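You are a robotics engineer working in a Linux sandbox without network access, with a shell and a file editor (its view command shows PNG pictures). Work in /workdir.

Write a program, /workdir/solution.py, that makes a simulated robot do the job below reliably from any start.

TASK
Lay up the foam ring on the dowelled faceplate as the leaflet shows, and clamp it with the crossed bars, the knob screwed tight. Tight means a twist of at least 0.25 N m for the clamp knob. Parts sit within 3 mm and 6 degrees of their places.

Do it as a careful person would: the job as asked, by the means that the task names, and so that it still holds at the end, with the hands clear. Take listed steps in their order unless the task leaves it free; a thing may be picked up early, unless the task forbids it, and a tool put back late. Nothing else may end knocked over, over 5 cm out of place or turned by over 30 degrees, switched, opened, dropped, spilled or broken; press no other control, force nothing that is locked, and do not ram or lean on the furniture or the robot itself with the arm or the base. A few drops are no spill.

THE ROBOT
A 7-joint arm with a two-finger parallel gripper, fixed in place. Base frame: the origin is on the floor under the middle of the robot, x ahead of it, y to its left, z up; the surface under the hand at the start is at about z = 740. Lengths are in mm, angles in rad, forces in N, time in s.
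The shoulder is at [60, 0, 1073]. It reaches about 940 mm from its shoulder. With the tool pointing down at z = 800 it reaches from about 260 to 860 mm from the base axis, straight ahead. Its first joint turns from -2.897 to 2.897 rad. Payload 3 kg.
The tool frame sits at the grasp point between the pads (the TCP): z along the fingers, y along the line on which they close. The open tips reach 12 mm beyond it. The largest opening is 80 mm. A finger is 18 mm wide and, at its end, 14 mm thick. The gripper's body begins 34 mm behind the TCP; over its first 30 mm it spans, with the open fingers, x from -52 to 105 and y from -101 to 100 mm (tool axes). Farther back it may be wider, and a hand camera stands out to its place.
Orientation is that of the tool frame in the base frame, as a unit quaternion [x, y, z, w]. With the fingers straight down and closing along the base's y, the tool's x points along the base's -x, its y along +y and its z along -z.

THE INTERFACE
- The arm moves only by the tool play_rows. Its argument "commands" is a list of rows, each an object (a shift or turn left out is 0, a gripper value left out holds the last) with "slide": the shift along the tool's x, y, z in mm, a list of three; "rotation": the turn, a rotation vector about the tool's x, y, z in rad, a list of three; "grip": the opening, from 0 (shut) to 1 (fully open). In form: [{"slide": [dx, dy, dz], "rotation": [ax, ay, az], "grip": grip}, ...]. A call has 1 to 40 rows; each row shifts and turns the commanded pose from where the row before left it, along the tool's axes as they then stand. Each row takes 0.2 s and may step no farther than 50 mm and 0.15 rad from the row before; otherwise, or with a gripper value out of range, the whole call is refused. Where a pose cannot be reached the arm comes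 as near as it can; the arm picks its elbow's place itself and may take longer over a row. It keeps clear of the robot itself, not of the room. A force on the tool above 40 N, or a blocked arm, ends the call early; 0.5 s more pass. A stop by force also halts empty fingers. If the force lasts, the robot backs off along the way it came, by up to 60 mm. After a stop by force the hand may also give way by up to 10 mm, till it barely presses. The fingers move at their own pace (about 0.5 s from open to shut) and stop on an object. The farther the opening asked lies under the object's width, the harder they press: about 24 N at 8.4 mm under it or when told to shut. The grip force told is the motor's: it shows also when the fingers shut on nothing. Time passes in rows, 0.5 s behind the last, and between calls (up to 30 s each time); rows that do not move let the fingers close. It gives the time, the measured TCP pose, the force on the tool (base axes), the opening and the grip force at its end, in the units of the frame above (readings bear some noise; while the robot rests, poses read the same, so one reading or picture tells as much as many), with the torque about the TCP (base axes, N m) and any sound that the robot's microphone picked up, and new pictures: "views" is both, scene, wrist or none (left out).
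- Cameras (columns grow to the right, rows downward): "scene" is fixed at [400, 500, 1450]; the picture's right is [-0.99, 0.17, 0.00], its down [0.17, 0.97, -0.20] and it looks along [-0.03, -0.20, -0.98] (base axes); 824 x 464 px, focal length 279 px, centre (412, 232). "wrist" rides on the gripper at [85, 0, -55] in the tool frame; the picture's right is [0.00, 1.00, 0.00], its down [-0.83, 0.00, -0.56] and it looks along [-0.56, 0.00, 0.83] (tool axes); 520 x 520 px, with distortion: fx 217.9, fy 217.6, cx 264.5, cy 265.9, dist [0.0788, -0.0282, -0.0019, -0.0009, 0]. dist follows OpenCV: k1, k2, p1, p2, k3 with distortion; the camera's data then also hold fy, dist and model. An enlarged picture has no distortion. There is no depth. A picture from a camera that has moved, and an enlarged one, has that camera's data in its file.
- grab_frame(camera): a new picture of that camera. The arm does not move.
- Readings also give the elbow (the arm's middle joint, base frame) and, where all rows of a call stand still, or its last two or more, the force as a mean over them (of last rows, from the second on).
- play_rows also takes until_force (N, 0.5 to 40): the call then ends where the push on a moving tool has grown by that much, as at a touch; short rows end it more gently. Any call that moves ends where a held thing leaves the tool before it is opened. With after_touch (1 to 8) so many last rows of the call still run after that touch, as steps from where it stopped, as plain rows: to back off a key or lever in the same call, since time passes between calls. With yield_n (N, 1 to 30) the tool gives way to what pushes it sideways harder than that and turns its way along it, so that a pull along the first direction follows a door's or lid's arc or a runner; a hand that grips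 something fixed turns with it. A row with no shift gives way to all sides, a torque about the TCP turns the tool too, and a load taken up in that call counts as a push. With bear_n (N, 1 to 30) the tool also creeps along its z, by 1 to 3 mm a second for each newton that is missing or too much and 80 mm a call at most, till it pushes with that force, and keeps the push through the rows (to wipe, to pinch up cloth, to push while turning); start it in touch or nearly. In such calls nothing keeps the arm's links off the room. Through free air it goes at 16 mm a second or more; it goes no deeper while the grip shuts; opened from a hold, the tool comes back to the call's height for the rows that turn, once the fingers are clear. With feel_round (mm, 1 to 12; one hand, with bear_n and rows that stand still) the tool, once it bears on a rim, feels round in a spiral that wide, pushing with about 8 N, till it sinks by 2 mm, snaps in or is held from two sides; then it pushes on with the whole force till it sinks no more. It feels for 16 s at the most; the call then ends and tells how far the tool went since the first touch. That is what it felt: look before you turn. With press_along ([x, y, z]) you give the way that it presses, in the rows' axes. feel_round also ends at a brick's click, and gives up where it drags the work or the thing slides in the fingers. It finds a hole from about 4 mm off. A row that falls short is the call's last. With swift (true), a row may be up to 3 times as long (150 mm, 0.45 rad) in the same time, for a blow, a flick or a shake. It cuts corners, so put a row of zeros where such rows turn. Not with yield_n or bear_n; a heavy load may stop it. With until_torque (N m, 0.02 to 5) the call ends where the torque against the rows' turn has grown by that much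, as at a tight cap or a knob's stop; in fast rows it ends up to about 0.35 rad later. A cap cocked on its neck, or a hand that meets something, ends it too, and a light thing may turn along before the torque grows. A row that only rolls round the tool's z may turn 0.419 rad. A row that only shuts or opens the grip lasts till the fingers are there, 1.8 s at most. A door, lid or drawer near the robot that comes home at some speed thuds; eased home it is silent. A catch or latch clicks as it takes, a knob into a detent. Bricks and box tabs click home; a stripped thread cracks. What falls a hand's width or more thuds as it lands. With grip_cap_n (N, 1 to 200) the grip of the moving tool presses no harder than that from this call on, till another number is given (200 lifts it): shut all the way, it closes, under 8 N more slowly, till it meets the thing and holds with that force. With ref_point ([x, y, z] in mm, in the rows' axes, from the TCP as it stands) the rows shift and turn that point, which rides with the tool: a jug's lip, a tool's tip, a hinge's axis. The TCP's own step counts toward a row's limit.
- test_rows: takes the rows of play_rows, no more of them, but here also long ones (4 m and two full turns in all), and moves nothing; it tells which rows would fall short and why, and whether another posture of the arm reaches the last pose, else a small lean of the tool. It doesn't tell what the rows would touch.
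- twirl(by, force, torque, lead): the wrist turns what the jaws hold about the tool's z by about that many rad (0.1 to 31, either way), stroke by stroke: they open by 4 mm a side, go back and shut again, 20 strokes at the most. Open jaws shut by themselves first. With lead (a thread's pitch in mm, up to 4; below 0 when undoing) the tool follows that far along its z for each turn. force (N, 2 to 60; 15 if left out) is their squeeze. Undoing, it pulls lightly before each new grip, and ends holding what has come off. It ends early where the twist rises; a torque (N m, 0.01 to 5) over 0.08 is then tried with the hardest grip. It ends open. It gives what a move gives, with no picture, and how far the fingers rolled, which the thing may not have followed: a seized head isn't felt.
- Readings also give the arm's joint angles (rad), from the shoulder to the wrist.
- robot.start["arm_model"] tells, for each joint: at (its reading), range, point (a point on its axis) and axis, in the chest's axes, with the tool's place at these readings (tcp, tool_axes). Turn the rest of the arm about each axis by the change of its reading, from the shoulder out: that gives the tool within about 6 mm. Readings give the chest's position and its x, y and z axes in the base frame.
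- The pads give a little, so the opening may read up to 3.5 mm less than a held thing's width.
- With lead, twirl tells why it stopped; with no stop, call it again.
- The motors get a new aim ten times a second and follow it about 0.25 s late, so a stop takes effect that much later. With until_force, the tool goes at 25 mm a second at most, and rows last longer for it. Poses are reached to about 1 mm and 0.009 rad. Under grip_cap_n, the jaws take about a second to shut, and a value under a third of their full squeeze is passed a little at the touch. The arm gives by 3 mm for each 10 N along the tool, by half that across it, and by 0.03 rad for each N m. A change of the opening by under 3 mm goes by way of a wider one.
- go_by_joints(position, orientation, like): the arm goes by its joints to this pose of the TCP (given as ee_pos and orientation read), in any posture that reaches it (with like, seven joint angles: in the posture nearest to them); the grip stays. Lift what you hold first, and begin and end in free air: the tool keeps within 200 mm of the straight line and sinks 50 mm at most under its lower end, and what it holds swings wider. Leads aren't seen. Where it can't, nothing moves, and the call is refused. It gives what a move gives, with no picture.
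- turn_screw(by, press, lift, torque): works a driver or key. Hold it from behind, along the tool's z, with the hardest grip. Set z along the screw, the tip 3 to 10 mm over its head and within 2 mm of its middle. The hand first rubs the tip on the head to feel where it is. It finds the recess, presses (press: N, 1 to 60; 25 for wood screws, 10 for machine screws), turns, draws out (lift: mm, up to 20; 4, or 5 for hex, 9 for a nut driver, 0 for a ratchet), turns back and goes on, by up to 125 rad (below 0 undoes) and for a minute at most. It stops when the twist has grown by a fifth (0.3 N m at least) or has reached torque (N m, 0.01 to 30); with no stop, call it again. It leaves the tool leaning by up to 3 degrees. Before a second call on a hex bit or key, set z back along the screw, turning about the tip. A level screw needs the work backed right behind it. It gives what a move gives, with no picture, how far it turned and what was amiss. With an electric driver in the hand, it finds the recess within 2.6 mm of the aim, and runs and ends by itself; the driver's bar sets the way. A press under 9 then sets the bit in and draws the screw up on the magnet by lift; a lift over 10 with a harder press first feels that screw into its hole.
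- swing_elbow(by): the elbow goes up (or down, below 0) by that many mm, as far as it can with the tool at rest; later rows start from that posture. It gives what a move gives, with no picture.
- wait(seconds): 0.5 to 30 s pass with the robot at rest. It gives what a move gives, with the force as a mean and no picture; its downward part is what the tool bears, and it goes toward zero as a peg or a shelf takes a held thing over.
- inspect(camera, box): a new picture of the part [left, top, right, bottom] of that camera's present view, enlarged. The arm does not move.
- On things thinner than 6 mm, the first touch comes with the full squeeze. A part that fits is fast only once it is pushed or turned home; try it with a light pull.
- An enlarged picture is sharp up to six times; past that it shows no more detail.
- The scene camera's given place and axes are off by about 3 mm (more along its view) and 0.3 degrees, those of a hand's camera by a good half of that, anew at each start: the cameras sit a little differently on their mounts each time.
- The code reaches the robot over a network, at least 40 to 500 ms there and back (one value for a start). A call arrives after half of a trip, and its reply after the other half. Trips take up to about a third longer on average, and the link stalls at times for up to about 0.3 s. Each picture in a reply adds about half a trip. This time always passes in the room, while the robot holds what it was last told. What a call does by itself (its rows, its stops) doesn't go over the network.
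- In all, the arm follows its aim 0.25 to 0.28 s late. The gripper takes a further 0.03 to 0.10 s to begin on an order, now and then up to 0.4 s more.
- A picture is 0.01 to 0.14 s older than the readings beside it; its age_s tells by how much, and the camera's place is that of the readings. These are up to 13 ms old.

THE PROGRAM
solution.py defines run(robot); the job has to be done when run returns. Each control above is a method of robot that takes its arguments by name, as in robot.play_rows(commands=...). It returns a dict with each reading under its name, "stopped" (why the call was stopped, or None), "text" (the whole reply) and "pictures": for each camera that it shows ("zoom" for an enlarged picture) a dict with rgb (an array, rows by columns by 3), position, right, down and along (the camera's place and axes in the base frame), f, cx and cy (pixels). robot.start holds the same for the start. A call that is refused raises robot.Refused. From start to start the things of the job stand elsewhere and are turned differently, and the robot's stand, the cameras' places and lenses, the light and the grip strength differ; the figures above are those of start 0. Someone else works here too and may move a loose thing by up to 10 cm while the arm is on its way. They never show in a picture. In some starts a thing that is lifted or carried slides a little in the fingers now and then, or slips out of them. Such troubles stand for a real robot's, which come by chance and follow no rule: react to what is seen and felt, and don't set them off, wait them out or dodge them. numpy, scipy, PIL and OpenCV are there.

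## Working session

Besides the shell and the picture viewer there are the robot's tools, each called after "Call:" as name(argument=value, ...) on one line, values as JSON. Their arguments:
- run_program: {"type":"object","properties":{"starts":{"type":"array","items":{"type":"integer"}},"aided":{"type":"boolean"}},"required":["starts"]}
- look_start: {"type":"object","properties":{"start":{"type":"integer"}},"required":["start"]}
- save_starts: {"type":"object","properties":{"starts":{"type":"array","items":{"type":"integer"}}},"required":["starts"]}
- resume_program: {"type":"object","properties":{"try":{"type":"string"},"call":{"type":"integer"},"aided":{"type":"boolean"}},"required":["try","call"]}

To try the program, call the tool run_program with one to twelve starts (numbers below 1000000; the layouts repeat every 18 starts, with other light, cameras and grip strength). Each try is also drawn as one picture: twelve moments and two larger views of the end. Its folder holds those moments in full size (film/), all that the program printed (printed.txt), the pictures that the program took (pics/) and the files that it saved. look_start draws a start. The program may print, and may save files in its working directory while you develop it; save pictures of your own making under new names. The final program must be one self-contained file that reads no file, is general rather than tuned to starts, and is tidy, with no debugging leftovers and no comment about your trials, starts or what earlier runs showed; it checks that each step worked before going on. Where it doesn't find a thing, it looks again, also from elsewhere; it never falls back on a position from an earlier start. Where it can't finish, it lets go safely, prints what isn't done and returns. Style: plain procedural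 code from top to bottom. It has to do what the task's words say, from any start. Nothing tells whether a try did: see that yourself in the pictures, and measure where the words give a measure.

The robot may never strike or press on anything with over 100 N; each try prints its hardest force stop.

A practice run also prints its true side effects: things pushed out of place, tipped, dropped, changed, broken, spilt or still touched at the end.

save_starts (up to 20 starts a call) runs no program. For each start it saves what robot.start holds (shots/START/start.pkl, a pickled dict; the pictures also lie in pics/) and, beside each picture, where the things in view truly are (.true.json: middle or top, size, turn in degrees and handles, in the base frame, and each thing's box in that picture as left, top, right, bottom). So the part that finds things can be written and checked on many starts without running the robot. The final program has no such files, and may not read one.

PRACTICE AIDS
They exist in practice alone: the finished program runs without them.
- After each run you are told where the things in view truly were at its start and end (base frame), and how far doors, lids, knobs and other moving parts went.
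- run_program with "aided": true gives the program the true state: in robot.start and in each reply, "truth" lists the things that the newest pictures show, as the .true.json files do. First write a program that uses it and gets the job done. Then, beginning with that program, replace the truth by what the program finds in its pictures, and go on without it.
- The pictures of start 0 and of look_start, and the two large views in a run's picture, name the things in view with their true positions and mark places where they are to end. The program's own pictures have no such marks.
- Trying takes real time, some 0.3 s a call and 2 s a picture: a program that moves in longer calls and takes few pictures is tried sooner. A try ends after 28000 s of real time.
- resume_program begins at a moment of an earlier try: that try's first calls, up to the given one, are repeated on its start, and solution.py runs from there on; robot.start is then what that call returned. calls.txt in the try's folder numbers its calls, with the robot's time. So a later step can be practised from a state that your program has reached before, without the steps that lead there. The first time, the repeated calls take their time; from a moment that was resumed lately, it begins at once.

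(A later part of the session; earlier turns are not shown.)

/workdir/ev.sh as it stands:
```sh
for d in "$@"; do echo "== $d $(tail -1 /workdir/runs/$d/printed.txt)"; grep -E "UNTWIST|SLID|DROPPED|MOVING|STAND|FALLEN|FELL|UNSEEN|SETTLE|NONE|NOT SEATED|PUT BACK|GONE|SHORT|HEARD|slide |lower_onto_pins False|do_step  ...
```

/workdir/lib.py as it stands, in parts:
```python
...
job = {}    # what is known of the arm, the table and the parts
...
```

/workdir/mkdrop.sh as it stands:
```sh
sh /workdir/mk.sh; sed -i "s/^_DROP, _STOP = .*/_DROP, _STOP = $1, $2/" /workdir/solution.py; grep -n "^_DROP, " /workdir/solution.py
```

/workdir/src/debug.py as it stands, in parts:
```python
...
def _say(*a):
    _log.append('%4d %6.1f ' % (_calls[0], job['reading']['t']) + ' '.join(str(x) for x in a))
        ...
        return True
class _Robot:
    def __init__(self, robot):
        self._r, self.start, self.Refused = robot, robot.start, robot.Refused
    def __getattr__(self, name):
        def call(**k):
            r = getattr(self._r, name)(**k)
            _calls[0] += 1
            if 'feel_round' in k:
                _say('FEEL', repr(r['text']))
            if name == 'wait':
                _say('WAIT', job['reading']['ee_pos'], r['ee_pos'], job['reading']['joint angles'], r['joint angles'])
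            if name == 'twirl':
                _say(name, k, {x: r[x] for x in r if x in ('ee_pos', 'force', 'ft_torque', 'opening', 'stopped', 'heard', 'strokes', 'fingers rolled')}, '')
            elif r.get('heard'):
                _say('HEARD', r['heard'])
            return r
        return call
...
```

Call:
resume_program(try="062_start185", call=400)

```text
start 185: the program ran to its end; ended at 773 s after 0 calls; force stops 1, the hardest at 40 N; side effects: none; picture: runs/063_start185/film.png
truly, at the start (base frame, mm): green foam segment middle [413.0, 376.0, 752.0], turned 0.0 degrees; green foam segment middle [594.0, 497.0, 752.0], turned 0.0 degrees; green foam segment middle [479.0, -168.0, 752.0], turned 15.0 degrees; green foam segment middle [591.0, 24.0, 752.0], turned 180.0 degrees; cream foam segment middle [402.0, 491.0, 752.0], turned -174.0 degrees; cream foam segment middle [653.0, 588.0, 752.0], turned 6.0 degrees; cream foam segment middle [395.0, 29.0, 752.0], turned 179.0 degrees; cream foam segment middle [588.0, -65.0, 752.0], turned 177.0 degrees; pink foam segment middle [460.0, 727.0, 752.0], turned -161.0 degrees; pink foam segment middle [582.0, 401.0, 752.0], turned -3.0 degrees; pink foam segment middle [415.0, -59.0, 752.0], turned 175.0 degrees; pink foam segment middle [755.0, -73.0, 752.0], turned 17.0 degrees; centre prop middle [703.0, 213.0, 777.0], turned 162.0 degrees; plain clamp bar middle [419.0, 633.0, 750.0], turned 4.0 degrees; blue clamp bar middle [528.0, -285.0, 750.0], turned 163.0 degrees; thick washer middle [711.0, 105.0, 745.0], turned -112.0 degrees
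truly, at the end (base frame, mm): green foam segment middle [416.0, 264.0, 774.0], turned 45.0 degrees; green foam segment middle [524.0, 156.0, 774.0], turned -135.0 degrees; green foam segment middle [415.0, 156.0, 774.0], turned 134.0 degrees; green foam segment middle [524.0, 265.0, 774.0], turned -45.0 degrees; cream foam segment middle [394.0, 210.0, 799.0], turned 90.0 degrees; cream foam segment middle [470.0, 135.0, 799.0], turned 179.0 degrees; cream foam segment middle [545.0, 210.0, 799.0], turned -90.0 degrees; cream foam segment middle [470.0, 284.0, 799.0], turned 0.0 degrees; pink foam segment middle [418.0, 262.0, 824.0], turned 45.0 degrees; pink foam segment middle [522.0, 262.0, 824.0], turned -45.0 degrees; pink foam segment middle [522.0, 158.0, 824.0], turned -135.0 degrees; pink foam segment middle [419.0, 158.0, 824.0], turned 135.0 degrees; centre prop middle [469.0, 211.0, 799.0], turned -109.0 degrees; plain clamp bar middle [470.0, 209.0, 847.0], turned 90.0 degrees; blue clamp bar middle [471.0, 210.0, 847.0], turned 180.0 degrees; thick washer middle [469.0, 210.0, 862.0], turned -23.0 degrees
t: 772.8
ee_pos: [470.1, 210.3, 888.7]
orientation: [0.992, -0.13, 0.003, -0.009]
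force: [0.2, 0.0, -0.1]
mean force: [0.42, 0.07, -0.1]
ft_torque: [-0.01, 0.03, -0.06]
opening: 66.2
grip_force: 0.0
joint angles: [0.106, 0.07, 0.36, 2.541, -0.028, 0.518, -2.393]
elbow: [155.3, 38.8, 1384.4]
chest position: [-0.2, 0.1, 1073.0]
chest axes: [[1.0, 0.0, 0.0], [0.0, 1.0, 0.0], [0.0, 0.0, 1.0]]
stops so far: 1, the hardest at 40 N
fingers rolled: 3.63
strokes: 5
stopped: the twist at the wrist rose to the torque asked for
```

```bash
cd /workdir && cp final_v4.py solution.py
```

```text
(no output)
```

```bash
cd /workdir && for d in runs/062_*; do awk -v n=$d '{d=$2-p; p=$2; if($4=="twirl") s=s sprintf(" %.0f",d)} END{print n, s}' $d/calls.txt; done; for d in runs/061_*; do grep twirl $d/log.txt | tail -2 | sed -E 's/\{.by[^}]*\}//' | cut -c1-260; done; sed -n 326,334p runs/062_start185/calls.txt; grep -h -B14 -A3 "lower_onto_pins True plain" runs/061_start162/log.txt | cut -c1-170
```

```text
runs/062_start174  69 67 48
runs/062_start175  66 64 38
runs/062_start176  68 67 37
runs/062_start177  64 63 44
runs/062_start178  66 65 37
runs/062_start179  68 68 38
runs/062_start180  67 67 62
runs/062_start181  67 64 44
runs/062_start182  66 67 38
runs/062_start183  65 63 44
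runs/062_start184  70 68 39
runs/062_start185  66 64 45
 413  675.8 twirl  {'stopped': None, 'ee_pos': [420.2, 259.6, 890.9], 'force': [-0.5, 0.1, 0.0], 'ft_torque': [-0.01, 0.04, 0.03], 'opening': 64.3, 'fingers rolled': 15.708, 'strokes': 6} 
 414  744.0 twirl  {'stopped': 'the twist at the wrist rose to the torque asked for', 'ee_pos': [420.0, 259.8, 889.4], 'force': [0.2, -0.6, 0.0], 'ft_torque': [0.0, 0.01, -0.01], 'opening': 64.0, 'fingers rolled': 4.102, 'strokes': 4} 
 435  817.8 twirl  {'stopped': None, 'ee_pos': [360.6, 445.5, 891.2], 'force': [0.2, 0.0, 0.0], 'ft_torque': [-0.02, 0.03, 0.01], 'opening': 65.4, 'fingers rolled': 15.533, 'strokes': 6} 
 436  883.6 twirl  {'stopped': 'the twist at the wrist rose to the torque asked for', 'ee_pos': [360.7, 445.1, 889.5], 'force': [0.3, -0.1, 0.5], 'ft_torque': [-0.03, -0.01, 0.01], 'opening': 65.0, 'fingers rolled': 4.52, 'strokes': 4} 
 402  691.1 twirl  {'stopped': None, 'ee_pos': [516.2, -148.3, 889.6], 'force': [-0.7, 0.3, 0.6], 'ft_torque': [0.02, -0.01, 0.02], 'opening': 65.3, 'fingers rolled': 15.882, 'strokes': 6} 
 403  754.0 twirl  {'stopped': 'the twist at the wrist rose to the torque asked for', 'ee_pos': [515.9, -148.4, 889.6], 'force': [-0.2, -0.5, 0.3], 'ft_torque': [0.05, -0.04, 0.02], 'opening': 64.7, 'fingers rolled': 3.613, 'strokes': 5} 
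 436  842.1 twirl  {'stopped': None, 'ee_pos': [370.1, 310.2, 889.4], 'force': [-0.7, 0.5, -0.6], 'ft_torque': [0.0, -0.01, 0.02], 'opening': 64.4, 'fingers rolled': 15.708, 'strokes': 6} 
 437  907.0 twirl  {'stopped': 'the twist at the wrist rose to the torque asked for', 'ee_pos': [370.1, 310.0, 888.9], 'force': [-0.4, -0.5, -0.7], 'ft_torque': [0.01, 0.03, 0.0], 'opening': 64.7, 'fingers rolled': 4.084, 'strokes': 4} 
 411  722.0 twirl  {'stopped': None, 'ee_pos': [468.8, 260.9, 891.4], 'force': [-0.1, -0.4, 0.2], 'ft_torque': [-0.03, 0.02, 0.04], 'opening': 64.4, 'fingers rolled': 15.708, 'strokes': 6} 
 412  786.4 twirl  {'stopped': 'the twist at the wrist rose to the torque asked for', 'ee_pos': [470.1, 261.0, 890.0], 'force': [-0.8, -0.2, 0.2], 'ft_torque': [0.02, -0.02, 0.02], 'opening': 64.5, 'fingers rolled': 4.084, 'strokes': 4} 
 431  753.0 twirl  {'stopped': None, 'ee_pos': [470.1, 209.9, 890.0], 'force': [-0.5, 0.8, 0.6], 'ft_torque': [-0.01, 0.03, 0.02], 'opening': 65.7, 'fingers rolled': 15.708, 'strokes': 6} 
 432  817.5 twirl  {'stopped': 'the twist at the wrist rose to the torque asked for', 'ee_pos': [470.2, 209.9, 889.8], 'force': [-0.7, 0.2, 0.2], 'ft_torque': [0.03, 0.04, -0.01], 'opening': 64.6, 'fingers rolled': 3.613, 'strokes': 4} 
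 510  953.8 twirl  {'stopped': None, 'ee_pos': [445.8, -148.0, 891.8], 'force': [0.3, 0.3, 0.2], 'ft_torque': [0.03, -0.02, 0.02], 'opening': 66.8, 'fingers rolled': 15.533, 'strokes': 6} 
 511 1020.8 twirl  {'stopped': 'the twist at the wrist rose to the torque asked for', 'ee_pos': [445.5, -148.6, 890.7], 'force': [0.4, 0.4, -0.1], 'ft_torque': [0.03, -0.02, 0.01], 'opening': 66.4, 'fingers rolled': 4.084, 'strokes': 4} 
 416  749.3 twirl  {'stopped': None, 'ee_pos': [419.8, 260.1, 890.6], 'force': [0.0, 0.7, -0.6], 'ft_torque': [-0.02, 0.06, 0.03], 'opening': 65.5, 'fingers rolled': 15.708, 'strokes': 6} 
 417  815.4 twirl  {'stopped': 'the twist at the wrist rose to the torque asked for', 'ee_pos': [420.4, 260.1, 889.3], 'force': [0.3, 0.2, -0.2], 'ft_torque': [0.0, 0.01, -0.01], 'opening': 64.1, 'fingers rolled': 4.538, 'strokes': 4} 
 442  894.4 twirl  {'stopped': None, 'ee_pos': [419.9, 310.2, 891.4], 'force': [-1.0, 0.1, 0.7], 'ft_torque': [0.0, 0.01, -0.01], 'opening': 64.3, 'fingers rolled': 15.708, 'strokes': 6} 
 443  959.6 twirl  {'stopped': 'the twist at the wrist rose to the torque asked for', 'ee_pos': [420.0, 309.5, 889.9], 'force': [0.5, 0.1, 0.0], 'ft_torque': [-0.03, 0.02, 0.01], 'opening': 64.2, 'fingers rolled': 4.102, 'strokes': 4} 
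 493  867.3 twirl  {'stopped': None, 'ee_pos': [502.1, 304.1, 889.2], 'force': [0.0, 0.4, 0.2], 'ft_torque': [-0.02, 0.0, 0.01], 'opening': 66.8, 'fingers rolled': 15.708, 'strokes': 6} 
 494  933.4 twirl  {'stopped': 'the twist at the wrist rose to the torque asked for', 'ee_pos': [502.8, 304.6, 887.4], 'force': [-0.3, -0.3, -0.8], 'ft_torque': [0.0, -0.02, -0.02], 'opening': 66.6, 'fingers rolled': 4.067, 'strokes': 4} 
 448  902.0 twirl  {'stopped': None, 'ee_pos': [431.5, 374.8, 892.9], 'force': [-0.4, -0.5, 0.9], 'ft_torque': [0.01, 0.0, -0.02], 'opening': 64.4, 'fingers rolled': 15.708, 'strokes': 6} 
 449  969.0 twirl  {'stopped': 'the twist at the wrist rose to the torque asked for', 'ee_pos': [431.2, 374.9, 891.8], 'force': [0.0, -0.8, 0.7], 'ft_torque': [0.02, 0.0, 0.03], 'opening': 64.4, 'fingers rolled': 3.613, 'strokes': 4} 
 494  846.0 twirl  {'stopped': None, 'ee_pos': [481.0, -112.9, 891.0], 'force': [1.0, -0.8, 0.0], 'ft_torque': [0.01, -0.03, 0.0], 'opening': 66.9, 'fingers rolled': 15.708, 'strokes': 6} 
 495  909.8 twirl  {'stopped': 'the twist at the wrist rose to the torque asked for', 'ee_pos': [481.5, -112.5, 890.4], 'force': [-0.4, -0.5, -0.2], 'ft_torque': [0.02, -0.01, 0.02], 'opening': 66.8, 'fingers rolled': 4.067, 'strokes': 4} 
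326 493.2 s play_rows
327 494.1 s play_rows
328 495.9 s play_rows
329 500.8 s play_rows
330 501.9 s play_rows
331 503.3 s play_rows
332 504.6 s play_rows
333 505.6 s play_rows
334 506.8 s play_rows
 334  500.7 pick plain True lean 0.00 turn 2.07 r 788
 337  506.6 VIEW 69 bring_onto_pins
 337  506.6   fit fit_held plain met 1.00 [ 0.52 -0.97  0.03] [-0.    0.39  0.18] at [418.5  260.83 928.69]
 337  506.6   fit plate_in_place plate met 0.79 [-0.21  0.08  0.  ] [0.   0.   0.24] at [418.89 260.17 761.43]
 338  508.4 creep True z 909.2 err [ 0.36  0.26 -0.58] rot [1.54 5.25 0.81] F [-0.1, 0.8, -0.9]
 339  509.4 creep True z 906.7 err [0.46 0.46 0.92] rot [-2.73 -1.81  0.85] F [-0.2, -0.1, -0.5]
 340  510.1 creep True z 902.4 err [ 0.56  0.36 -1.38] rot [-4.14 -0.39  0.85] F [-0.2, 0.8, -0.7]
 341  510.9 creep True z 903.2 err [-0.44  0.86  0.22] rot [-5.56 -1.8   0.86] F [0.0, 0.7, -0.7]
 342  511.6 creep True z 903.0 err [-0.24 -0.84  0.62] rot [10.01 -0.44  0.84] F [0.2, -1.2, -0.9]
 343  512.4 creep True z 902.3 err [ 0.36  0.56 -0.68] rot [-1.32 -3.23  0.86] F [-0.3, -1.1, -1.6]
 344  513.1 creep True z 902.5 err [0.36 0.46 0.12] rot [-1.32 -3.23  0.86] F [-0.2, -0.3, -0.5]
 345  513.8 creep True z 903.1 err [ 0.06 -0.24  0.12] rot [-1.27 10.91  0.77] F [0.6, -0.2, -1.6]
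 346  515.6 creep True z 895.1 err [-0.34 -0.44  0.32] rot [ 2.93 -1.88 -7.63] F [0.0, -0.6, -0.3]
 347  520.7 creep False z 854.6 err [ 0.36 -0.14  0.82] rot [ 4.35 -0.42  0.84] F [0.3, 0.3, 1.3]
 347  520.7 lower_onto_pins True plain nudge 1.0 depth 46.2 z 854.6 err [ 0.36 -0.14  1.32] rot [ 4.35 -0.42  0.84] F [0.3, 0.3, 1.3]
 348  521.6 set_grip 42.0 -> 42.3
 351  523.7 VIEW 70 seen_on_seat
 351  523.7   fit plate_in_place plate met 0.74 [0.08 0.36 0.  ] [ 0.    0.   -0.16] at [419.17 260.45 761.43]
```

```bash
cd /workdir && python3 - <<'E'
from subs import sub
import inspect
print(inspect.getsource(sub))
E
python3 - <<'E'
s=open('/workdir/src/debug.py').read()
old="""            if 'feel_round' in k:
"""
new="""            line = [l for l in r.get('text', '').splitlines() if l.startswith('stops so far')]
            if line and line != _stops[-1]:
                _stops.append(line)
                _say('FORCESTOP', name, line, r.get('stopped'), job['reading']['ee_pos'], r.get('ee_pos'), r.get('force'), r.get('opening'), r.get('joint angles'), {x: k[x] for x in k if x != 'commands'}, len(k.get('commands', [])), [_sys._getframe(i).f_code.co_name for i in range(1, 5)])
            if 'feel_round' in k:
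"""
assert s.count(old)==1
s=s.replace(old,new).replace("class _Robot:","_stops = [None]\nclass _Robot:")
open('/workdir/src/debug.py','w').write(s)
E
sh mkdrop.sh "[]" 99; python3 -c "import solution"; cmp lib.py final_v4.py && echo same
```

```text
def sub(f,a,b):
    s=open(f).read(); assert s.count(a)==1,(f,a,s.count(a)); open(f,'w').write(s.replace(a,b))

1972:_DROP, _STOP = [], 99
same
```

Call:
run_program(starts=[185,178,186,187,188,189,190,191,192,193])

```text
start 185: the program ran to its end; ended at 819 s after 407 calls; force stops 0; side effects: none; picture: runs/064_start185/film.png
truly, at the start (base frame, mm): green foam segment middle [413.0, 376.0, 752.0], turned 0.0 degrees; green foam segment middle [594.0, 497.0, 752.0], turned 0.0 degrees; green foam segment middle [479.0, -168.0, 752.0], turned 15.0 degrees; green foam segment middle [591.0, 24.0, 752.0], turned 180.0 degrees; cream foam segment middle [402.0, 491.0, 752.0], turned -174.0 degrees; cream foam segment middle [653.0, 588.0, 752.0], turned 6.0 degrees; cream foam segment middle [395.0, 29.0, 752.0], turned 179.0 degrees; cream foam segment middle [588.0, -65.0, 752.0], turned 177.0 degrees; pink foam segment middle [460.0, 727.0, 752.0], turned -161.0 degrees; pink foam segment middle [582.0, 401.0, 752.0], turned -3.0 degrees; pink foam segment middle [415.0, -59.0, 752.0], turned 175.0 degrees; pink foam segment middle [755.0, -73.0, 752.0], turned 17.0 degrees; centre prop middle [703.0, 213.0, 777.0], turned 162.0 degrees; plain clamp bar middle [419.0, 633.0, 750.0], turned 4.0 degrees; blue clamp bar middle [528.0, -285.0, 750.0], turned 163.0 degrees; thick washer middle [711.0, 105.0, 745.0], turned -112.0 degrees
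truly, at the end (base frame, mm): green foam segment middle [524.0, 155.0, 774.0], turned -135.0 degrees; green foam segment middle [525.0, 265.0, 774.0], turned -45.0 degrees; green foam segment middle [416.0, 265.0, 774.0], turned 45.0 degrees; green foam segment middle [415.0, 156.0, 774.0], turned 135.0 degrees; cream foam segment middle [470.0, 285.0, 799.0], turned 0.0 degrees; cream foam segment middle [396.0, 210.0, 799.0], turned 90.0 degrees; cream foam segment middle [470.0, 134.0, 799.0], turned -180.0 degrees; cream foam segment middle [545.0, 209.0, 799.0], turned -90.0 degrees; pink foam segment middle [418.0, 261.0, 824.0], turned 45.0 degrees; pink foam segment middle [522.0, 262.0, 824.0], turned -45.0 degrees; pink foam segment middle [522.0, 158.0, 824.0], turned -135.0 degrees; pink foam segment middle [418.0, 158.0, 824.0], turned 135.0 degrees; centre prop middle [470.0, 211.0, 799.0], turned -108.0 degrees; plain clamp bar middle [470.0, 210.0, 847.0], turned 90.0 degrees; blue clamp bar middle [471.0, 210.0, 847.0], turned -180.0 degrees; thick washer middle [469.0, 211.0, 862.0], turned -23.0 degrees
The ring is laid up and clamped tight.
cpu 34 views 86 placed 17

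start 178: the program ran to its end; ended at 1201 s after 523 calls; force stops 0; side effects: none; picture: runs/064_start178/film.png
truly, at the start (base frame, mm): green foam segment middle [615.0, 151.0, 752.0], turned -47.0 degrees; green foam segment middle [814.0, 67.0, 752.0], turned -44.0 degrees; green foam segment middle [246.0, -245.0, 752.0], turned 134.0 degrees; green foam segment middle [505.0, -258.0, 752.0], turned 138.0 degrees; cream foam segment middle [693.0, 198.0, 752.0], turned -43.0 degrees; cream foam segment middle [886.0, 125.0, 752.0], turned -45.0 degrees; cream foam segment middle [385.0, -129.0, 752.0], turned 145.0 degrees; cream foam segment middle [427.0, -309.0, 752.0], turned 131.0 degrees; pink foam segment middle [745.0, 258.0, 752.0], turned -47.0 degrees; pink foam segment middle [778.0, -22.0, 752.0], turned -52.0 degrees; pink foam segment middle [313.0, -182.0, 752.0], turned 136.0 degrees; pink foam segment middle [397.0, -458.0, 752.0], turned 113.0 degrees; centre prop middle [724.0, -97.0, 777.0], turned -138.0 degrees; plain clamp bar middle [902.0, 244.0, 750.0], turned -64.0 degrees; blue clamp bar middle [163.0, -350.0, 750.0], turned -90.0 degrees; thick washer middle [636.0, -176.0, 745.0], turned 134.0 degrees
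truly, at the end (base frame, mm): green foam segment middle [474.0, -42.0, 774.0], turned 89.0 degrees; green foam segment middle [551.0, 35.0, 774.0], turned 0.0 degrees; green foam segment middle [552.0, -120.0, 774.0], turned -180.0 degrees; green foam segment middle [629.0, -43.0, 774.0], turned -90.0 degrees; cream foam segment middle [605.0, -96.0, 799.0], turned -135.0 degrees; cream foam segment middle [499.0, 11.0, 799.0], turned 45.0 degrees; cream foam segment middle [604.0, 11.0, 799.0], turned -45.0 degrees; cream foam segment middle [498.0, -96.0, 799.0], turned 135.0 degrees; pink foam segment middle [551.0, -115.0, 824.0], turned -180.0 degrees; pink foam segment middle [478.0, -42.0, 824.0], turned 90.0 degrees; pink foam segment middle [552.0, 31.0, 824.0], turned 0.0 degrees; pink foam segment middle [624.0, -42.0, 824.0], turned -90.0 degrees; centre prop middle [552.0, -43.0, 799.0], turned -141.0 degrees; plain clamp bar middle [551.0, -42.0, 847.0], turned -135.0 degrees; blue clamp bar middle [552.0, -43.0, 847.0], turned 135.0 degrees; thick washer middle [551.0, -42.0, 862.0], turned 45.0 degrees
Slipped out of the fingers: pink
The ring is laid up and clamped tight.
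cpu 31 views 101 placed 17

start 186: the program ran to its end; ended at 813 s after 405 calls; force stops 0; side effects: none; picture: runs/064_start186/film.png
truly, at the start (base frame, mm): green foam segment middle [525.0, 28.0, 752.0], turned -54.0 degrees; green foam segment middle [889.0, 152.0, 752.0], turned 162.0 degrees; green foam segment middle [200.0, -440.0, 752.0], turned -41.0 degrees; green foam segment middle [409.0, -384.0, 752.0], turned 133.0 degrees; cream foam segment middle [587.0, 92.0, 752.0], turned -43.0 degrees; cream foam segment middle [693.0, -22.0, 752.0], turned -138.0 degrees; cream foam segment middle [248.0, -217.0, 752.0], turned 150.0 degrees; cream foam segment middle [322.0, -424.0, 752.0], turned 143.0 degrees; pink foam segment middle [647.0, 148.0, 752.0], turned -45.0 degrees; pink foam segment middle [730.0, -131.0, 752.0], turned -150.0 degrees; pink foam segment middle [95.0, -304.0, 752.0], turned 41.0 degrees; pink foam segment middle [422.0, -581.0, 752.0], turned 54.0 degrees; centre prop middle [542.0, -306.0, 777.0], turned 137.0 degrees; plain clamp bar middle [771.0, 130.0, 750.0], turned -43.0 degrees; blue clamp bar middle [73.0, -511.0, 750.0], turned 169.0 degrees; thick washer middle [619.0, -242.0, 745.0], turned -20.0 degrees
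truly, at the end (base frame, mm): green foam segment middle [369.0, -148.0, 774.0], turned 90.0 degrees; green foam segment middle [446.0, -71.0, 774.0], turned 0.0 degrees; green foam segment middle [445.0, -225.0, 774.0], turned -180.0 degrees; green foam segment middle [523.0, -148.0, 774.0], turned -90.0 degrees; cream foam segment middle [392.0, -96.0, 799.0], turned 45.0 degrees; cream foam segment middle [393.0, -202.0, 799.0], turned 135.0 degrees; cream foam segment middle [498.0, -201.0, 799.0], turned -135.0 degrees; cream foam segment middle [499.0, -95.0, 799.0], turned -45.0 degrees; pink foam segment middle [372.0, -149.0, 824.0], turned 90.0 degrees; pink foam segment middle [445.0, -222.0, 824.0], turned 180.0 degrees; pink foam segment middle [445.0, -76.0, 824.0], turned 0.0 degrees; pink foam segment middle [518.0, -148.0, 824.0], turned -90.0 degrees; centre prop middle [445.0, -148.0, 799.0], turned 90.0 degrees; plain clamp bar middle [445.0, -149.0, 847.0], turned -135.0 degrees; blue clamp bar middle [444.0, -148.0, 847.0], turned 135.0 degrees; thick washer middle [445.0, -149.0, 862.0], turned -20.0 degrees
The ring is laid up and clamped tight.
cpu 16 views 82 placed 17

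start 187: the program ran to its end; ended at 875 s after 412 calls; force stops 0; side effects: none; picture: runs/064_start187/film.png
truly, at the start (base frame, mm): green foam segment middle [326.0, 443.0, 752.0], turned 3.0 degrees; green foam segment middle [592.0, 545.0, 752.0], turned -16.0 degrees; green foam segment middle [363.0, -106.0, 752.0], turned 174.0 degrees; green foam segment middle [536.0, 78.0, 752.0], turned 173.0 degrees; cream foam segment middle [343.0, 530.0, 752.0], turned -1.0 degrees; cream foam segment middle [533.0, 694.0, 752.0], turned -10.0 degrees; cream foam segment middle [329.0, 77.0, 752.0], turned 180.0 degrees; cream foam segment middle [553.0, -12.0, 752.0], turned -177.0 degrees; pink foam segment middle [335.0, 643.0, 752.0], turned -30.0 degrees; pink foam segment middle [519.0, 440.0, 752.0], turned -7.0 degrees; pink foam segment middle [310.0, -9.0, 752.0], turned 2.0 degrees; pink foam segment middle [560.0, -134.0, 752.0], turned -160.0 degrees; centre prop middle [578.0, 233.0, 777.0], turned 5.0 degrees; plain clamp bar middle [360.0, 793.0, 750.0], turned -174.0 degrees; blue clamp bar middle [400.0, -248.0, 750.0], turned -10.0 degrees; thick washer middle [575.0, 299.0, 745.0], turned 86.0 degrees
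truly, at the end (base frame, mm): green foam segment middle [366.0, 206.0, 774.0], turned 135.0 degrees; green foam segment middle [366.0, 314.0, 774.0], turned 45.0 degrees; green foam segment middle [475.0, 315.0, 774.0], turned -45.0 degrees; green foam segment middle [474.0, 205.0, 774.0], turned -135.0 degrees; cream foam segment middle [346.0, 260.0, 799.0], turned 90.0 degrees; cream foam segment middle [420.0, 185.0, 799.0], turned 180.0 degrees; cream foam segment middle [495.0, 260.0, 799.0], turned -90.0 degrees; cream foam segment middle [421.0, 334.0, 799.0], turned 0.0 degrees; pink foam segment middle [368.0, 312.0, 824.0], turned 45.0 degrees; pink foam segment middle [472.0, 311.0, 824.0], turned -45.0 degrees; pink foam segment middle [368.0, 208.0, 824.0], turned 135.0 degrees; pink foam segment middle [472.0, 208.0, 824.0], turned -135.0 degrees; centre prop middle [419.0, 259.0, 799.0], turned -42.0 degrees; plain clamp bar middle [420.0, 260.0, 847.0], turned 90.0 degrees; blue clamp bar middle [420.0, 261.0, 847.0], turned 0.0 degrees; thick washer middle [420.0, 261.0, 862.0], turned -6.0 degrees
The ring is laid up and clamped tight.
cpu 15 views 82 placed 17

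start 188: the program ran to its end; ended at 1083 s after 559 calls; force stops 0; side effects: none; picture: runs/064_start188/film.png
truly, at the start (base frame, mm): green foam segment middle [366.0, 483.0, 752.0], turned -3.0 degrees; green foam segment middle [560.0, 585.0, 752.0], turned 4.0 degrees; green foam segment middle [312.0, -139.0, 752.0], turned 114.0 degrees; green foam segment middle [514.0, 126.0, 752.0], turned 175.0 degrees; cream foam segment middle [350.0, 580.0, 752.0], turned 2.0 degrees; cream foam segment middle [570.0, 680.0, 752.0], turned 2.0 degrees; cream foam segment middle [325.0, 126.0, 752.0], turned -177.0 degrees; cream foam segment middle [553.0, 31.0, 752.0], turned -177.0 degrees; pink foam segment middle [346.0, 668.0, 752.0], turned -3.0 degrees; pink foam segment middle [551.0, 486.0, 752.0], turned 4.0 degrees; pink foam segment middle [325.0, 17.0, 752.0], turned -170.0 degrees; pink foam segment middle [581.0, -60.0, 752.0], turned -172.0 degrees; centre prop middle [590.0, 333.0, 777.0], turned -64.0 degrees; plain clamp bar middle [454.0, 788.0, 750.0], turned -13.0 degrees; blue clamp bar middle [460.0, -213.0, 750.0], turned -64.0 degrees; thick washer middle [640.0, 128.0, 745.0], turned 84.0 degrees
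truly, at the end (base frame, mm): green foam segment middle [365.0, 255.0, 774.0], turned 135.0 degrees; green foam segment middle [365.0, 365.0, 774.0], turned 45.0 degrees; green foam segment middle [474.0, 256.0, 774.0], turned -135.0 degrees; green foam segment middle [474.0, 365.0, 774.0], turned -45.0 degrees; cream foam segment middle [419.0, 385.0, 799.0], turned 0.0 degrees; cream foam segment middle [495.0, 311.0, 799.0], turned -90.0 degrees; cream foam segment middle [346.0, 309.0, 799.0], turned 90.0 degrees; cream foam segment middle [420.0, 235.0, 799.0], turned -180.0 degrees; pink foam segment middle [369.0, 258.0, 824.0], turned 135.0 degrees; pink foam segment middle [368.0, 362.0, 824.0], turned 45.0 degrees; pink foam segment middle [472.0, 362.0, 824.0], turned -45.0 degrees; pink foam segment middle [472.0, 259.0, 824.0], turned -135.0 degrees; centre prop middle [420.0, 309.0, 799.0], turned -19.0 degrees; plain clamp bar middle [420.0, 310.0, 847.0], turned -90.0 degrees; blue clamp bar middle [421.0, 310.0, 847.0], turned -180.0 degrees; thick washer middle [420.0, 310.0, 862.0], turned 173.0 degrees
Slipped out of the fingers: cream
Slipped out of the fingers: cream
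Slipped out of the fingers: pink
Slipped out of the fingers: pink
Slipped out of the fingers: pink
The ring is laid up and clamped tight.
cpu 84 views 120 placed 17

start 189: the program ran to its end; ended at 1090 s after 487 calls; force stops 0; side effects: none; picture: runs/064_start189/film.png
truly, at the start (base frame, mm): green foam segment middle [327.0, 391.0, 752.0], turned 53.0 degrees; green foam segment middle [391.0, 578.0, 752.0], turned 43.0 degrees; green foam segment middle [736.0, -31.0, 752.0], turned -145.0 degrees; green foam segment middle [718.0, 251.0, 752.0], turned -136.0 degrees; cream foam segment middle [252.0, 468.0, 752.0], turned 51.0 degrees; cream foam segment middle [375.0, 685.0, 752.0], turned -132.0 degrees; cream foam segment middle [584.0, 139.0, 752.0], turned -136.0 degrees; cream foam segment middle [793.0, 189.0, 752.0], turned -128.0 degrees; pink foam segment middle [92.0, 666.0, 752.0], turned -165.0 degrees; pink foam segment middle [463.0, 517.0, 752.0], turned 57.0 degrees; pink foam segment middle [657.0, 75.0, 752.0], turned -132.0 degrees; pink foam segment middle [870.0, 107.0, 752.0], turned -115.0 degrees; centre prop middle [636.0, 472.0, 777.0], turned -124.0 degrees; plain clamp bar middle [222.0, 636.0, 750.0], turned 42.0 degrees; blue clamp bar middle [920.0, -38.0, 750.0], turned 73.0 degrees; thick washer middle [553.0, 583.0, 745.0], turned 36.0 degrees
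truly, at the end (base frame, mm): green foam segment middle [425.0, 304.0, 774.0], turned 90.0 degrees; green foam segment middle [580.0, 304.0, 774.0], turned -90.0 degrees; green foam segment middle [503.0, 227.0, 774.0], turned 180.0 degrees; green foam segment middle [503.0, 381.0, 774.0], turned 0.0 degrees; cream foam segment middle [449.0, 358.0, 799.0], turned 45.0 degrees; cream foam segment middle [449.0, 251.0, 799.0], turned 135.0 degrees; cream foam segment middle [556.0, 251.0, 799.0], turned -135.0 degrees; cream foam segment middle [555.0, 357.0, 799.0], turned -45.0 degrees; pink foam segment middle [429.0, 304.0, 824.0], turned 90.0 degrees; pink foam segment middle [502.0, 377.0, 824.0], turned 1.0 degrees; pink foam segment middle [502.0, 231.0, 824.0], turned -180.0 degrees; pink foam segment middle [575.0, 304.0, 824.0], turned -90.0 degrees; centre prop middle [502.0, 305.0, 799.0], turned -34.0 degrees; plain clamp bar middle [503.0, 304.0, 847.0], turned 135.0 degrees; blue clamp bar middle [502.0, 303.0, 847.0], turned 45.0 degrees; thick washer middle [501.0, 304.0, 862.0], turned 81.0 degrees
The ring is laid up and clamped tight.
cpu 35 views 99 placed 17

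start 190: the program ran to its end; ended at 808 s after 438 calls; force stops 0; side effects: none; picture: runs/064_start190/film.png
truly, at the start (base frame, mm): green foam segment middle [248.0, 460.0, 752.0], turned 47.0 degrees; green foam segment middle [321.0, 648.0, 752.0], turned 43.0 degrees; green foam segment middle [654.0, 53.0, 752.0], turned -124.0 degrees; green foam segment middle [671.0, 348.0, 752.0], turned 52.0 degrees; cream foam segment middle [158.0, 532.0, 752.0], turned 41.0 degrees; cream foam segment middle [266.0, 714.0, 752.0], turned 43.0 degrees; cream foam segment middle [547.0, 222.0, 752.0], turned -135.0 degrees; cream foam segment middle [742.0, 269.0, 752.0], turned -131.0 degrees; pink foam segment middle [21.0, 606.0, 752.0], turned -49.0 degrees; pink foam segment middle [370.0, 576.0, 752.0], turned 49.0 degrees; pink foam segment middle [571.0, 136.0, 752.0], turned -134.0 degrees; pink foam segment middle [746.0, -45.0, 752.0], turned 62.0 degrees; centre prop middle [413.0, 722.0, 777.0], turned 83.0 degrees; plain clamp bar middle [93.0, 740.0, 750.0], turned 95.0 degrees; blue clamp bar middle [880.0, 138.0, 750.0], turned -5.0 degrees; thick washer middle [534.0, 561.0, 745.0], turned 37.0 degrees
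truly, at the end (base frame, mm): green foam segment middle [431.0, 452.0, 774.0], turned 0.0 degrees; green foam segment middle [508.0, 375.0, 774.0], turned -90.0 degrees; green foam segment middle [432.0, 297.0, 774.0], turned -180.0 degrees; green foam segment middle [354.0, 375.0, 774.0], turned 90.0 degrees; cream foam segment middle [378.0, 322.0, 799.0], turned 135.0 degrees; cream foam segment middle [378.0, 427.0, 799.0], turned 45.0 degrees; cream foam segment middle [484.0, 428.0, 799.0], turned -45.0 degrees; cream foam segment middle [484.0, 321.0, 799.0], turned -134.0 degrees; pink foam segment middle [432.0, 301.0, 824.0], turned 180.0 degrees; pink foam segment middle [359.0, 374.0, 824.0], turned 90.0 degrees; pink foam segment middle [505.0, 374.0, 824.0], turned -90.0 degrees; pink foam segment middle [432.0, 447.0, 824.0], turned 0.0 degrees; centre prop middle [432.0, 374.0, 799.0], turned 173.0 degrees; plain clamp bar middle [431.0, 375.0, 847.0], turned 135.0 degrees; blue clamp bar middle [431.0, 375.0, 847.0], turned -135.0 degrees; thick washer middle [432.0, 374.0, 862.0], turned 82.0 degrees
The ring is laid up and clamped tight.
cpu 27 views 85 placed 17

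start 191: the program ran to its end; ended at 866 s after 446 calls; force stops 0; side effects: none; picture: runs/064_start191/film.png
truly, at the start (base frame, mm): green foam segment middle [561.0, 49.0, 752.0], turned -48.0 degrees; green foam segment middle [754.0, -2.0, 752.0], turned -47.0 degrees; green foam segment middle [181.0, -314.0, 752.0], turned 136.0 degrees; green foam segment middle [458.0, -333.0, 752.0], turned 135.0 degrees; cream foam segment middle [636.0, 128.0, 752.0], turned -42.0 degrees; cream foam segment middle [845.0, 39.0, 752.0], turned -51.0 degrees; cream foam segment middle [317.0, -199.0, 752.0], turned 141.0 degrees; cream foam segment middle [371.0, -385.0, 752.0], turned 134.0 degrees; pink foam segment middle [679.0, 210.0, 752.0], turned -40.0 degrees; pink foam segment middle [699.0, -82.0, 752.0], turned -46.0 degrees; pink foam segment middle [247.0, -259.0, 752.0], turned 138.0 degrees; pink foam segment middle [309.0, -435.0, 752.0], turned 138.0 degrees; centre prop middle [627.0, -197.0, 777.0], turned -17.0 degrees; plain clamp bar middle [892.0, 155.0, 750.0], turned 107.0 degrees; blue clamp bar middle [134.0, -476.0, 750.0], turned 24.0 degrees; thick washer middle [554.0, -318.0, 745.0], turned -137.0 degrees
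truly, at the end (base frame, mm): green foam segment middle [403.0, -113.0, 774.0], turned 90.0 degrees; green foam segment middle [481.0, -37.0, 774.0], turned 0.0 degrees; green foam segment middle [481.0, -190.0, 774.0], turned 180.0 degrees; green foam segment middle [558.0, -113.0, 774.0], turned -90.0 degrees; cream foam segment middle [534.0, -60.0, 799.0], turned -45.0 degrees; cream foam segment middle [427.0, -166.0, 799.0], turned 134.0 degrees; cream foam segment middle [534.0, -167.0, 799.0], turned -135.0 degrees; cream foam segment middle [427.0, -61.0, 799.0], turned 45.0 degrees; pink foam segment middle [408.0, -114.0, 824.0], turned 90.0 degrees; pink foam segment middle [481.0, -40.0, 824.0], turned 0.0 degrees; pink foam segment middle [481.0, -186.0, 824.0], turned 180.0 degrees; pink foam segment middle [554.0, -114.0, 824.0], turned -90.0 degrees; centre prop middle [482.0, -113.0, 799.0], turned -105.0 degrees; plain clamp bar middle [481.0, -114.0, 847.0], turned 45.0 degrees; blue clamp bar middle [481.0, -112.0, 847.0], turned -45.0 degrees; thick washer middle [481.0, -113.0, 862.0], turned -93.0 degrees
The ring is laid up and clamped tight.
cpu 17 views 85 placed 17

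start 192: the program ran to its end; ended at 882 s after 411 calls; force stops 0; side effects: none; picture: runs/064_start192/film.png
truly, at the start (base frame, mm): green foam segment middle [488.0, -336.0, 752.0], turned -91.0 degrees; green foam segment middle [580.0, -532.0, 752.0], turned -88.0 degrees; green foam segment middle [-47.0, -354.0, 752.0], turned 90.0 degrees; green foam segment middle [136.0, -522.0, 752.0], turned 88.0 degrees; cream foam segment middle [593.0, -353.0, 752.0], turned -96.0 degrees; cream foam segment middle [662.0, -535.0, 752.0], turned -92.0 degrees; cream foam segment middle [129.0, -321.0, 752.0], turned 92.0 degrees; cream foam segment middle [40.0, -535.0, 752.0], turned 89.0 degrees; pink foam segment middle [825.0, -405.0, 752.0], turned -86.0 degrees; pink foam segment middle [496.0, -535.0, 752.0], turned -92.0 degrees; pink foam segment middle [41.0, -345.0, 752.0], turned 91.0 degrees; pink foam segment middle [-51.0, -576.0, 752.0], turned -77.0 degrees; centre prop middle [413.0, -650.0, 777.0], turned 174.0 degrees; plain clamp bar middle [743.0, -471.0, 750.0], turned -88.0 degrees; blue clamp bar middle [-200.0, -404.0, 750.0], turned -164.0 degrees; thick washer middle [397.0, -583.0, 745.0], turned 106.0 degrees
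truly, at the end (base frame, mm): green foam segment middle [255.0, -366.0, 774.0], turned 45.0 degrees; green foam segment middle [255.0, -475.0, 774.0], turned 135.0 degrees; green foam segment middle [365.0, -475.0, 774.0], turned -135.0 degrees; green foam segment middle [365.0, -366.0, 774.0], turned -45.0 degrees; cream foam segment middle [385.0, -420.0, 799.0], turned -90.0 degrees; cream foam segment middle [310.0, -345.0, 799.0], turned 0.0 degrees; cream foam segment middle [310.0, -495.0, 799.0], turned -180.0 degrees; cream foam segment middle [235.0, -421.0, 799.0], turned 90.0 degrees; pink foam segment middle [258.0, -472.0, 824.0], turned 135.0 degrees; pink foam segment middle [362.0, -368.0, 824.0], turned -45.0 degrees; pink foam segment middle [362.0, -472.0, 824.0], turned -135.0 degrees; pink foam segment middle [258.0, -368.0, 824.0], turned 45.0 degrees; centre prop middle [310.0, -420.0, 799.0], turned 128.0 degrees; plain clamp bar middle [310.0, -420.0, 847.0], turned -180.0 degrees; blue clamp bar middle [309.0, -420.0, 847.0], turned 90.0 degrees; thick washer middle [310.0, -421.0, 862.0], turned 17.0 degrees
The ring is laid up and clamped tight.
cpu 27 views 83 placed 17

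start 193: the program ran to its end; ended at 1047 s after 528 calls; force stops 0; side effects: none; picture: runs/064_start193/film.png
truly, at the start (base frame, mm): green foam segment middle [172.0, 444.0, 752.0], turned 50.0 degrees; green foam segment middle [247.0, 650.0, 752.0], turned 45.0 degrees; green foam segment middle [622.0, 73.0, 752.0], turned -113.0 degrees; green foam segment middle [574.0, 335.0, 752.0], turned -127.0 degrees; cream foam segment middle [42.0, 505.0, 752.0], turned 129.0 degrees; cream foam segment middle [101.0, 628.0, 752.0], turned 43.0 degrees; cream foam segment middle [439.0, 211.0, 752.0], turned -134.0 degrees; cream foam segment middle [681.0, 289.0, 752.0], turned -133.0 degrees; pink foam segment middle [23.0, 785.0, 752.0], turned 47.0 degrees; pink foam segment middle [310.0, 579.0, 752.0], turned 40.0 degrees; pink foam segment middle [489.0, 127.0, 752.0], turned -138.0 degrees; pink foam segment middle [780.0, 221.0, 752.0], turned 50.0 degrees; centre prop middle [336.0, 744.0, 777.0], turned 87.0 degrees; plain clamp bar middle [67.0, 696.0, 750.0], turned 45.0 degrees; blue clamp bar middle [773.0, 25.0, 750.0], turned -152.0 degrees; thick washer middle [432.0, 539.0, 745.0], turned -174.0 degrees
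truly, at the end (base frame, mm): green foam segment middle [361.0, 297.0, 774.0], turned -180.0 degrees; green foam segment middle [284.0, 375.0, 774.0], turned 90.0 degrees; green foam segment middle [439.0, 375.0, 774.0], turned -90.0 degrees; green foam segment middle [360.0, 452.0, 774.0], turned 0.0 degrees; cream foam segment middle [308.0, 322.0, 799.0], turned 135.0 degrees; cream foam segment middle [413.0, 428.0, 799.0], turned -44.0 degrees; cream foam segment middle [307.0, 428.0, 799.0], turned 45.0 degrees; cream foam segment middle [414.0, 322.0, 799.0], turned -135.0 degrees; pink foam segment middle [434.0, 375.0, 824.0], turned -90.0 degrees; pink foam segment middle [288.0, 374.0, 824.0], turned 90.0 degrees; pink foam segment middle [361.0, 448.0, 824.0], turned 0.0 degrees; pink foam segment middle [361.0, 302.0, 824.0], turned -180.0 degrees; centre prop middle [361.0, 374.0, 799.0], turned 178.0 degrees; plain clamp bar middle [360.0, 375.0, 847.0], turned 135.0 degrees; blue clamp bar middle [360.0, 374.0, 847.0], turned -135.0 degrees; thick washer middle [360.0, 375.0, 862.0], turned 50.0 degrees
Slipped out of the fingers: plain
Did not go on and is put back: knob
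The ring is laid up and clamped tight.
cpu 55 views 106 placed 17
```

```bash
cd /workdir && cp final_v4.py solution.py; grep -h FORCESTOP runs/064_*/log.txt | cut -c1-600; N=10 W=150 bash ev.sh $(cd runs; ls -d 064_*)
```

```text
== 064_start178 cpu 31 views 101 placed 17
 117  220.8 UNTWIST False [1.04, 0.693, -1.204, 2.049, 0.791, 0.977, 0.979] -> [-0.197, -0.316, 0.115, 2.346, 0.044, 1.108, -0.035] None
 149  275.3 fit_held SLID cream shift [ 0.6  -1.75 -0.96] turn [-0.   2.7 -1.3] met 0.89
 169  312.9 fit_held SLID cream shift [-0.31  1.27  6.44] turn [0.36 0.43 0.23] met 0.98
 225  403.4 seen_on_seat UNSEEN
 228  410.8 seen_on_seat UNSEEN
 230  416.5 seen_on_seat UNSEEN
 230  416.5 is_seated NOT SEATED
 239  444.2 UNTWIST False [-1.094, 0.115, 1.091, 2.37, -0.323, 1.124, -1.845] -> [-0.213, -0.314, 0.122, 2.346, 0.042, 1.11, -0.033] None
 254  479.8 seen_on_seat UNSEEN
 257  484.3 seen_on_seat UNSEEN
== 064_start185 cpu 34 views 86 placed 17
 160  255.5 find_parts FALLEN cream [(array([455.7 ,  38.99, 764.89]), 0.0, 1.0), (array([587.67, -67.15, 764.89]), 0.0, 0.92)]
 160  255.5 look_closely GONE cream
 182  297.3 UNTWIST False [-0.778, 0.506, 1.211, 2.217, -0.66, 0.853, -0.719] -> [0.394, -0.312, 0.007, 2.349, -0.002, 1.103, -0.002] None
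 210  350.6 slide cream [-19.8 -19.8   0. ] lean 0.20
 219  370.3 slide cream [-13.86  -5.74   0.  ] lean 0.20
== 064_start186 cpu 16 views 82 placed 17
 186  317.6 fit_held SLID cream shift [ 0.38 -0.88  5.96] turn [-0.05  0.   -0.37] met 0.96
 259  431.2 fit_held SLID pink shift [-1.34  0.58  0.39] turn [-0.58  4.03 -2.29] met 0.98
== 064_start187 cpu 15 views 82 placed 17
 192  332.7 UNTWIST True [2.096, 0.693, -1.134, 1.944, 0.763, 1.005, 0.613] -> [1.059, -0.319, 0.026, 2.328, 0.005, 1.129, -0.002] None
 322  545.8 slide plain [-17.22 -41.57   0.  ] lean 0.40
 352  601.7 UNTWIST True [0.63, -0.073, -1.229, 2.515, -0.119, 0.653, -0.335] -> [-0.651, -0.314, 0.054, 2.335, 0.021, 1.122, -0.019] None
 374  645.1 UNTWIST True [-0.417, 0.656, 1.038, 1.93, -0.607, 1.033, -2.347] -> [0.417, -0.309, 0.099, 2.356, 0.033, 1.091, -0.031] None
== 064_start188 cpu 84 views 120 placed 17
  57  106.0 fit_held SLID green shift [-2.52  0.15 -0.16] turn [ 0.25  1.95 -1.05] met 0.98
 164  253.7 follow SHORT z 932.2 err [ 0.46  1.3  -1.52] rot [ 4.62 -3.28 -1.96] F [-0.6, -0.9, 0.2] | stopped in row 4: the held thing left the tool;
 169  263.5 seen_on_pins FELL False
 173  268.4 find_parts FALLEN cream [(array([330.11, 124.76, 765.22]), 0.0, 0.96), (array([552.46,  29.69, 765.22]), 0.0, 0.87)]
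 184  292.7 HEARD thud
 184  294.6 follow SHORT z 921.9 err [-3.28 -0.74 33.1 ] rot [-3.67 -2.52 -1.36] F [-0.3, -0.2, -1.8] | stopped in row 7: the held thing left the tool
 189  301.1 seen_on_pins FELL False
 193  305.8 find_parts FALLEN cream [(array([362.36, 159.49, 765.22]), 0.0, 0.91), (array([552.47,  30.01, 765.22]), 0.0, 0.88), (array([498.67, 312.4
 269  449.9 follow SHORT z 932.5 err [ 0.77 -0.31 -1.22] rot [ 0.87 -3.77  0.5 ] F [0.9, -0.1, 0.7] | stopped in row 4: the held thing left the tool; 
 274  456.5 seen_on_pins FELL False
== 064_start189 cpu 35 views 99 placed 17
  50  106.9 find_parts FALLEN green [(array([389.05, 579.17, 765.22]), 0.0, 0.98), (array([289.38, 351.17, 765.22]), 0.0, 0.98)]
  50  106.9 look_closely GONE green
 117  220.8 UNTWIST False [1.567, 0.155, -1.1, 2.409, 0.22, 0.677, 0.305] -> [0.424, -0.312, 0.031, 2.349, 0.014, 1.103, -0.014] None
 150  276.0 fit_held SLID cream shift [-0.23 -0.29  5.29] turn [-0.37 -0.72 -0.3 ] met 0.99
 167  306.9 find_parts FALLEN cream [(array([249.43, 469.79, 765.22]), 0.0, 0.98), (array([376.27, 683.57, 765.22]), 0.0, 0.85)]
 167  306.9 look_closely GONE cream
 177  328.4 fit_held SLID cream shift [ 0.04 -0.39  3.02] turn [-0.19 -0.06  0.24] met 0.99
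 206  374.1 seen_on_seat UNSEEN
 209  380.4 seen_on_seat UNSEEN
 211  385.9 seen_on_seat UNSEEN
== 064_start190 cpu 27 views 85 placed 17
 109  173.4 seen_on_seat UNSEEN
 112  177.3 seen_on_seat UNSEEN
 114  182.4 seen_on_seat UNSEEN
 114  182.4 is_seated NOT SEATED
 126  232.4 settle SETTLE True
 270  418.2 find_parts FALLEN pink [(array([678.23, -37.54, 765.58]), 0.0, 1.0), (array([573.76, 132.53, 765.58]), 0.0, 1.0)]
 270  418.2 look_closely GONE pink
== 064_start191 cpu 17 views 85 placed 17
 162  260.1 UNTWIST False [1.574, -0.339, -1.925, 2.33, -0.471, 0.75, -0.801] -> [-0.41, -0.312, 0.061, 2.346, 0.019, 1.107, -0.016] None
 326  507.9 slide plain [-64.67 -26.79   0.  ] lean 0.40
 336  538.0 slide plain [-70.   0.   0.] lean 0.40
 366  588.1 UNTWIST True [-0.309, 0.028, -1.018, 2.47, 0.051, 0.658, -1.772] -> [-1.283, -0.316, -0.04, 2.335, -0.016, 1.122, 0.01] None
 383  612.3 lower_onto_pins False blue nudge 1.0 depth 19.0 z 871.9 err [ 0.92  0.5  18.48] rot [1.07 1.82 0.98] F [0.2, 0.8, 0.2]
== 064_start192 cpu 27 views 83 placed 17
 128  221.4 seen_on_seat UNSEEN
 131  227.1 seen_on_seat UNSEEN
 133  232.4 seen_on_seat UNSEEN
 133  232.4 is_seated NOT SEATED
 151  305.5 settle SETTLE True
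 350  615.4 UNTWIST True [-0.628, -0.51, -1.487, 2.503, -0.726, 0.833, -1.852] -> [-2.133, -0.314, 0.045, 2.335, 0.016, 1.121, -0.014] None
 386  674.6 UNTWIST False [-2.112, 0.054, 1.07, 2.426, -0.047, 0.679, -1.131] -> [-1.094, -0.312, 0.054, 2.346, 0.019, 1.108, -0.016] None
== 064_start193 cpu 55 views 106 placed 17
 112  182.8 seen_on_seat UNSEEN
 115  187.1 seen_on_seat UNSEEN
 117  192.2 seen_on_seat UNSEEN
 117  192.2 is_seated NOT SEATED
 129  242.8 settle SETTLE True
 140  261.2 fit_held SLID green shift [ 5.04 -0.41  3.96] turn [ 0.05 -0.94  4.98] met 0.90
 158  287.9 find_parts FALLEN cream [(array([485.16, 266.71, 765.98]), 0.0, 0.84), (array([683.6 , 288.73, 765.98]), 0.0, 0.84)]
 158  287.9 look_closely GONE cream
 193  347.5 UNTWIST True [0.604, 0.124, 1.004, 2.375, -0.159, 0.707, -0.525] -> [1.501, -0.323, 0.106, 2.328, 0.04, 1.133, -0.031] None
 195  350.9 fit_held SLID cream shift [0.7  0.02 5.78] turn [-0.01 -0.29 -0.2 ] met 0.97
```

```bash
cd /workdir && cat > solution.py <<'E'
def run(robot):
    print(robot.start['text'][:900])
    robot.grab_frame(camera='wrist')
E
```

```text
(no output)
```

Call:
resume_program(try="062_start185", call=245)

```text
start 185: the program ran to its end; ended at 381 s after 1 calls; force stops 0; side effects: none; picture: runs/065_start185/film.png
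truly, at the start (base frame, mm): green foam segment middle [413.0, 376.0, 752.0], turned 0.0 degrees; green foam segment middle [594.0, 497.0, 752.0], turned 0.0 degrees; green foam segment middle [479.0, -168.0, 752.0], turned 15.0 degrees; green foam segment middle [591.0, 24.0, 752.0], turned 180.0 degrees; cream foam segment middle [402.0, 491.0, 752.0], turned -174.0 degrees; cream foam segment middle [653.0, 588.0, 752.0], turned 6.0 degrees; cream foam segment middle [395.0, 29.0, 752.0], turned 179.0 degrees; cream foam segment middle [588.0, -65.0, 752.0], turned 177.0 degrees; pink foam segment middle [460.0, 727.0, 752.0], turned -161.0 degrees; pink foam segment middle [582.0, 401.0, 752.0], turned -3.0 degrees; pink foam segment middle [415.0, -59.0, 752.0], turned 175.0 degrees; pink foam segment middle [755.0, -73.0, 752.0], turned 17.0 degrees; centre prop middle [703.0, 213.0, 777.0], turned 162.0 degrees; plain clamp bar middle [419.0, 633.0, 750.0], turned 4.0 degrees; blue clamp bar middle [528.0, -285.0, 750.0], turned 163.0 degrees; thick washer middle [711.0, 105.0, 745.0], turned -112.0 degrees
truly, at the end (base frame, mm): green foam segment middle [416.0, 264.0, 774.0], turned 45.0 degrees; green foam segment middle [524.0, 156.0, 774.0], turned -135.0 degrees; green foam segment middle [415.0, 156.0, 774.0], turned 134.0 degrees; green foam segment middle [524.0, 265.0, 774.0], turned -45.0 degrees; cream foam segment middle [394.0, 210.0, 799.0], turned 90.0 degrees; cream foam segment middle [470.0, 135.0, 799.0], turned 179.0 degrees; cream foam segment middle [545.0, 210.0, 799.0], turned -90.0 degrees; cream foam segment middle [470.0, 284.0, 799.0], turned 0.0 degrees; pink foam segment middle [418.0, 262.0, 824.0], turned 45.0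 degrees; pink foam segment middle [582.0, 401.0, 752.0], turned -3.0 degrees; pink foam segment middle [415.0, -59.0, 752.0], turned 175.0 degrees; pink foam segment middle [755.0, -73.0, 752.0], turned 17.0 degrees; centre prop middle [469.0, 211.0, 799.0], turned -109.0 degrees; plain clamp bar middle [419.0, 633.0, 750.0], turned 4.0 degrees; blue clamp bar middle [528.0, -285.0, 750.0], turned 163.0 degrees; thick washer middle [711.0, 105.0, 745.0], turned -112.0 degrees
t: 381.2
ee_pos: [421.3, 275.8, 852.4]
orientation: [-0.306, 0.944, -0.034, -0.123]
force: [0.2, 0.0, -0.1]
mean force: [0.05, -0.03, -0.04]
ft_torque: [-0.01, 0.03, -0.06]
opening: 46.2
grip_force: 0.0
joint angles: [1.079, 0.255, -0.422, 2.365, 0.169, 0.805, -0.105]
elbow: [161.3, 118.8, 1361.4]
joints allow a turn about the tool's z of: [2.793, -3.665]
chest position: [-0.2, 0.1, 1073.0]
chest axes: [[1.0, 0.0, 0.0], [0.0, 1.0, 0.0], [0.0, 0.0, 1.0]]
```

```bash
cd /workdir && cp final_v4.py solution.py
```

```text
(no output)
```

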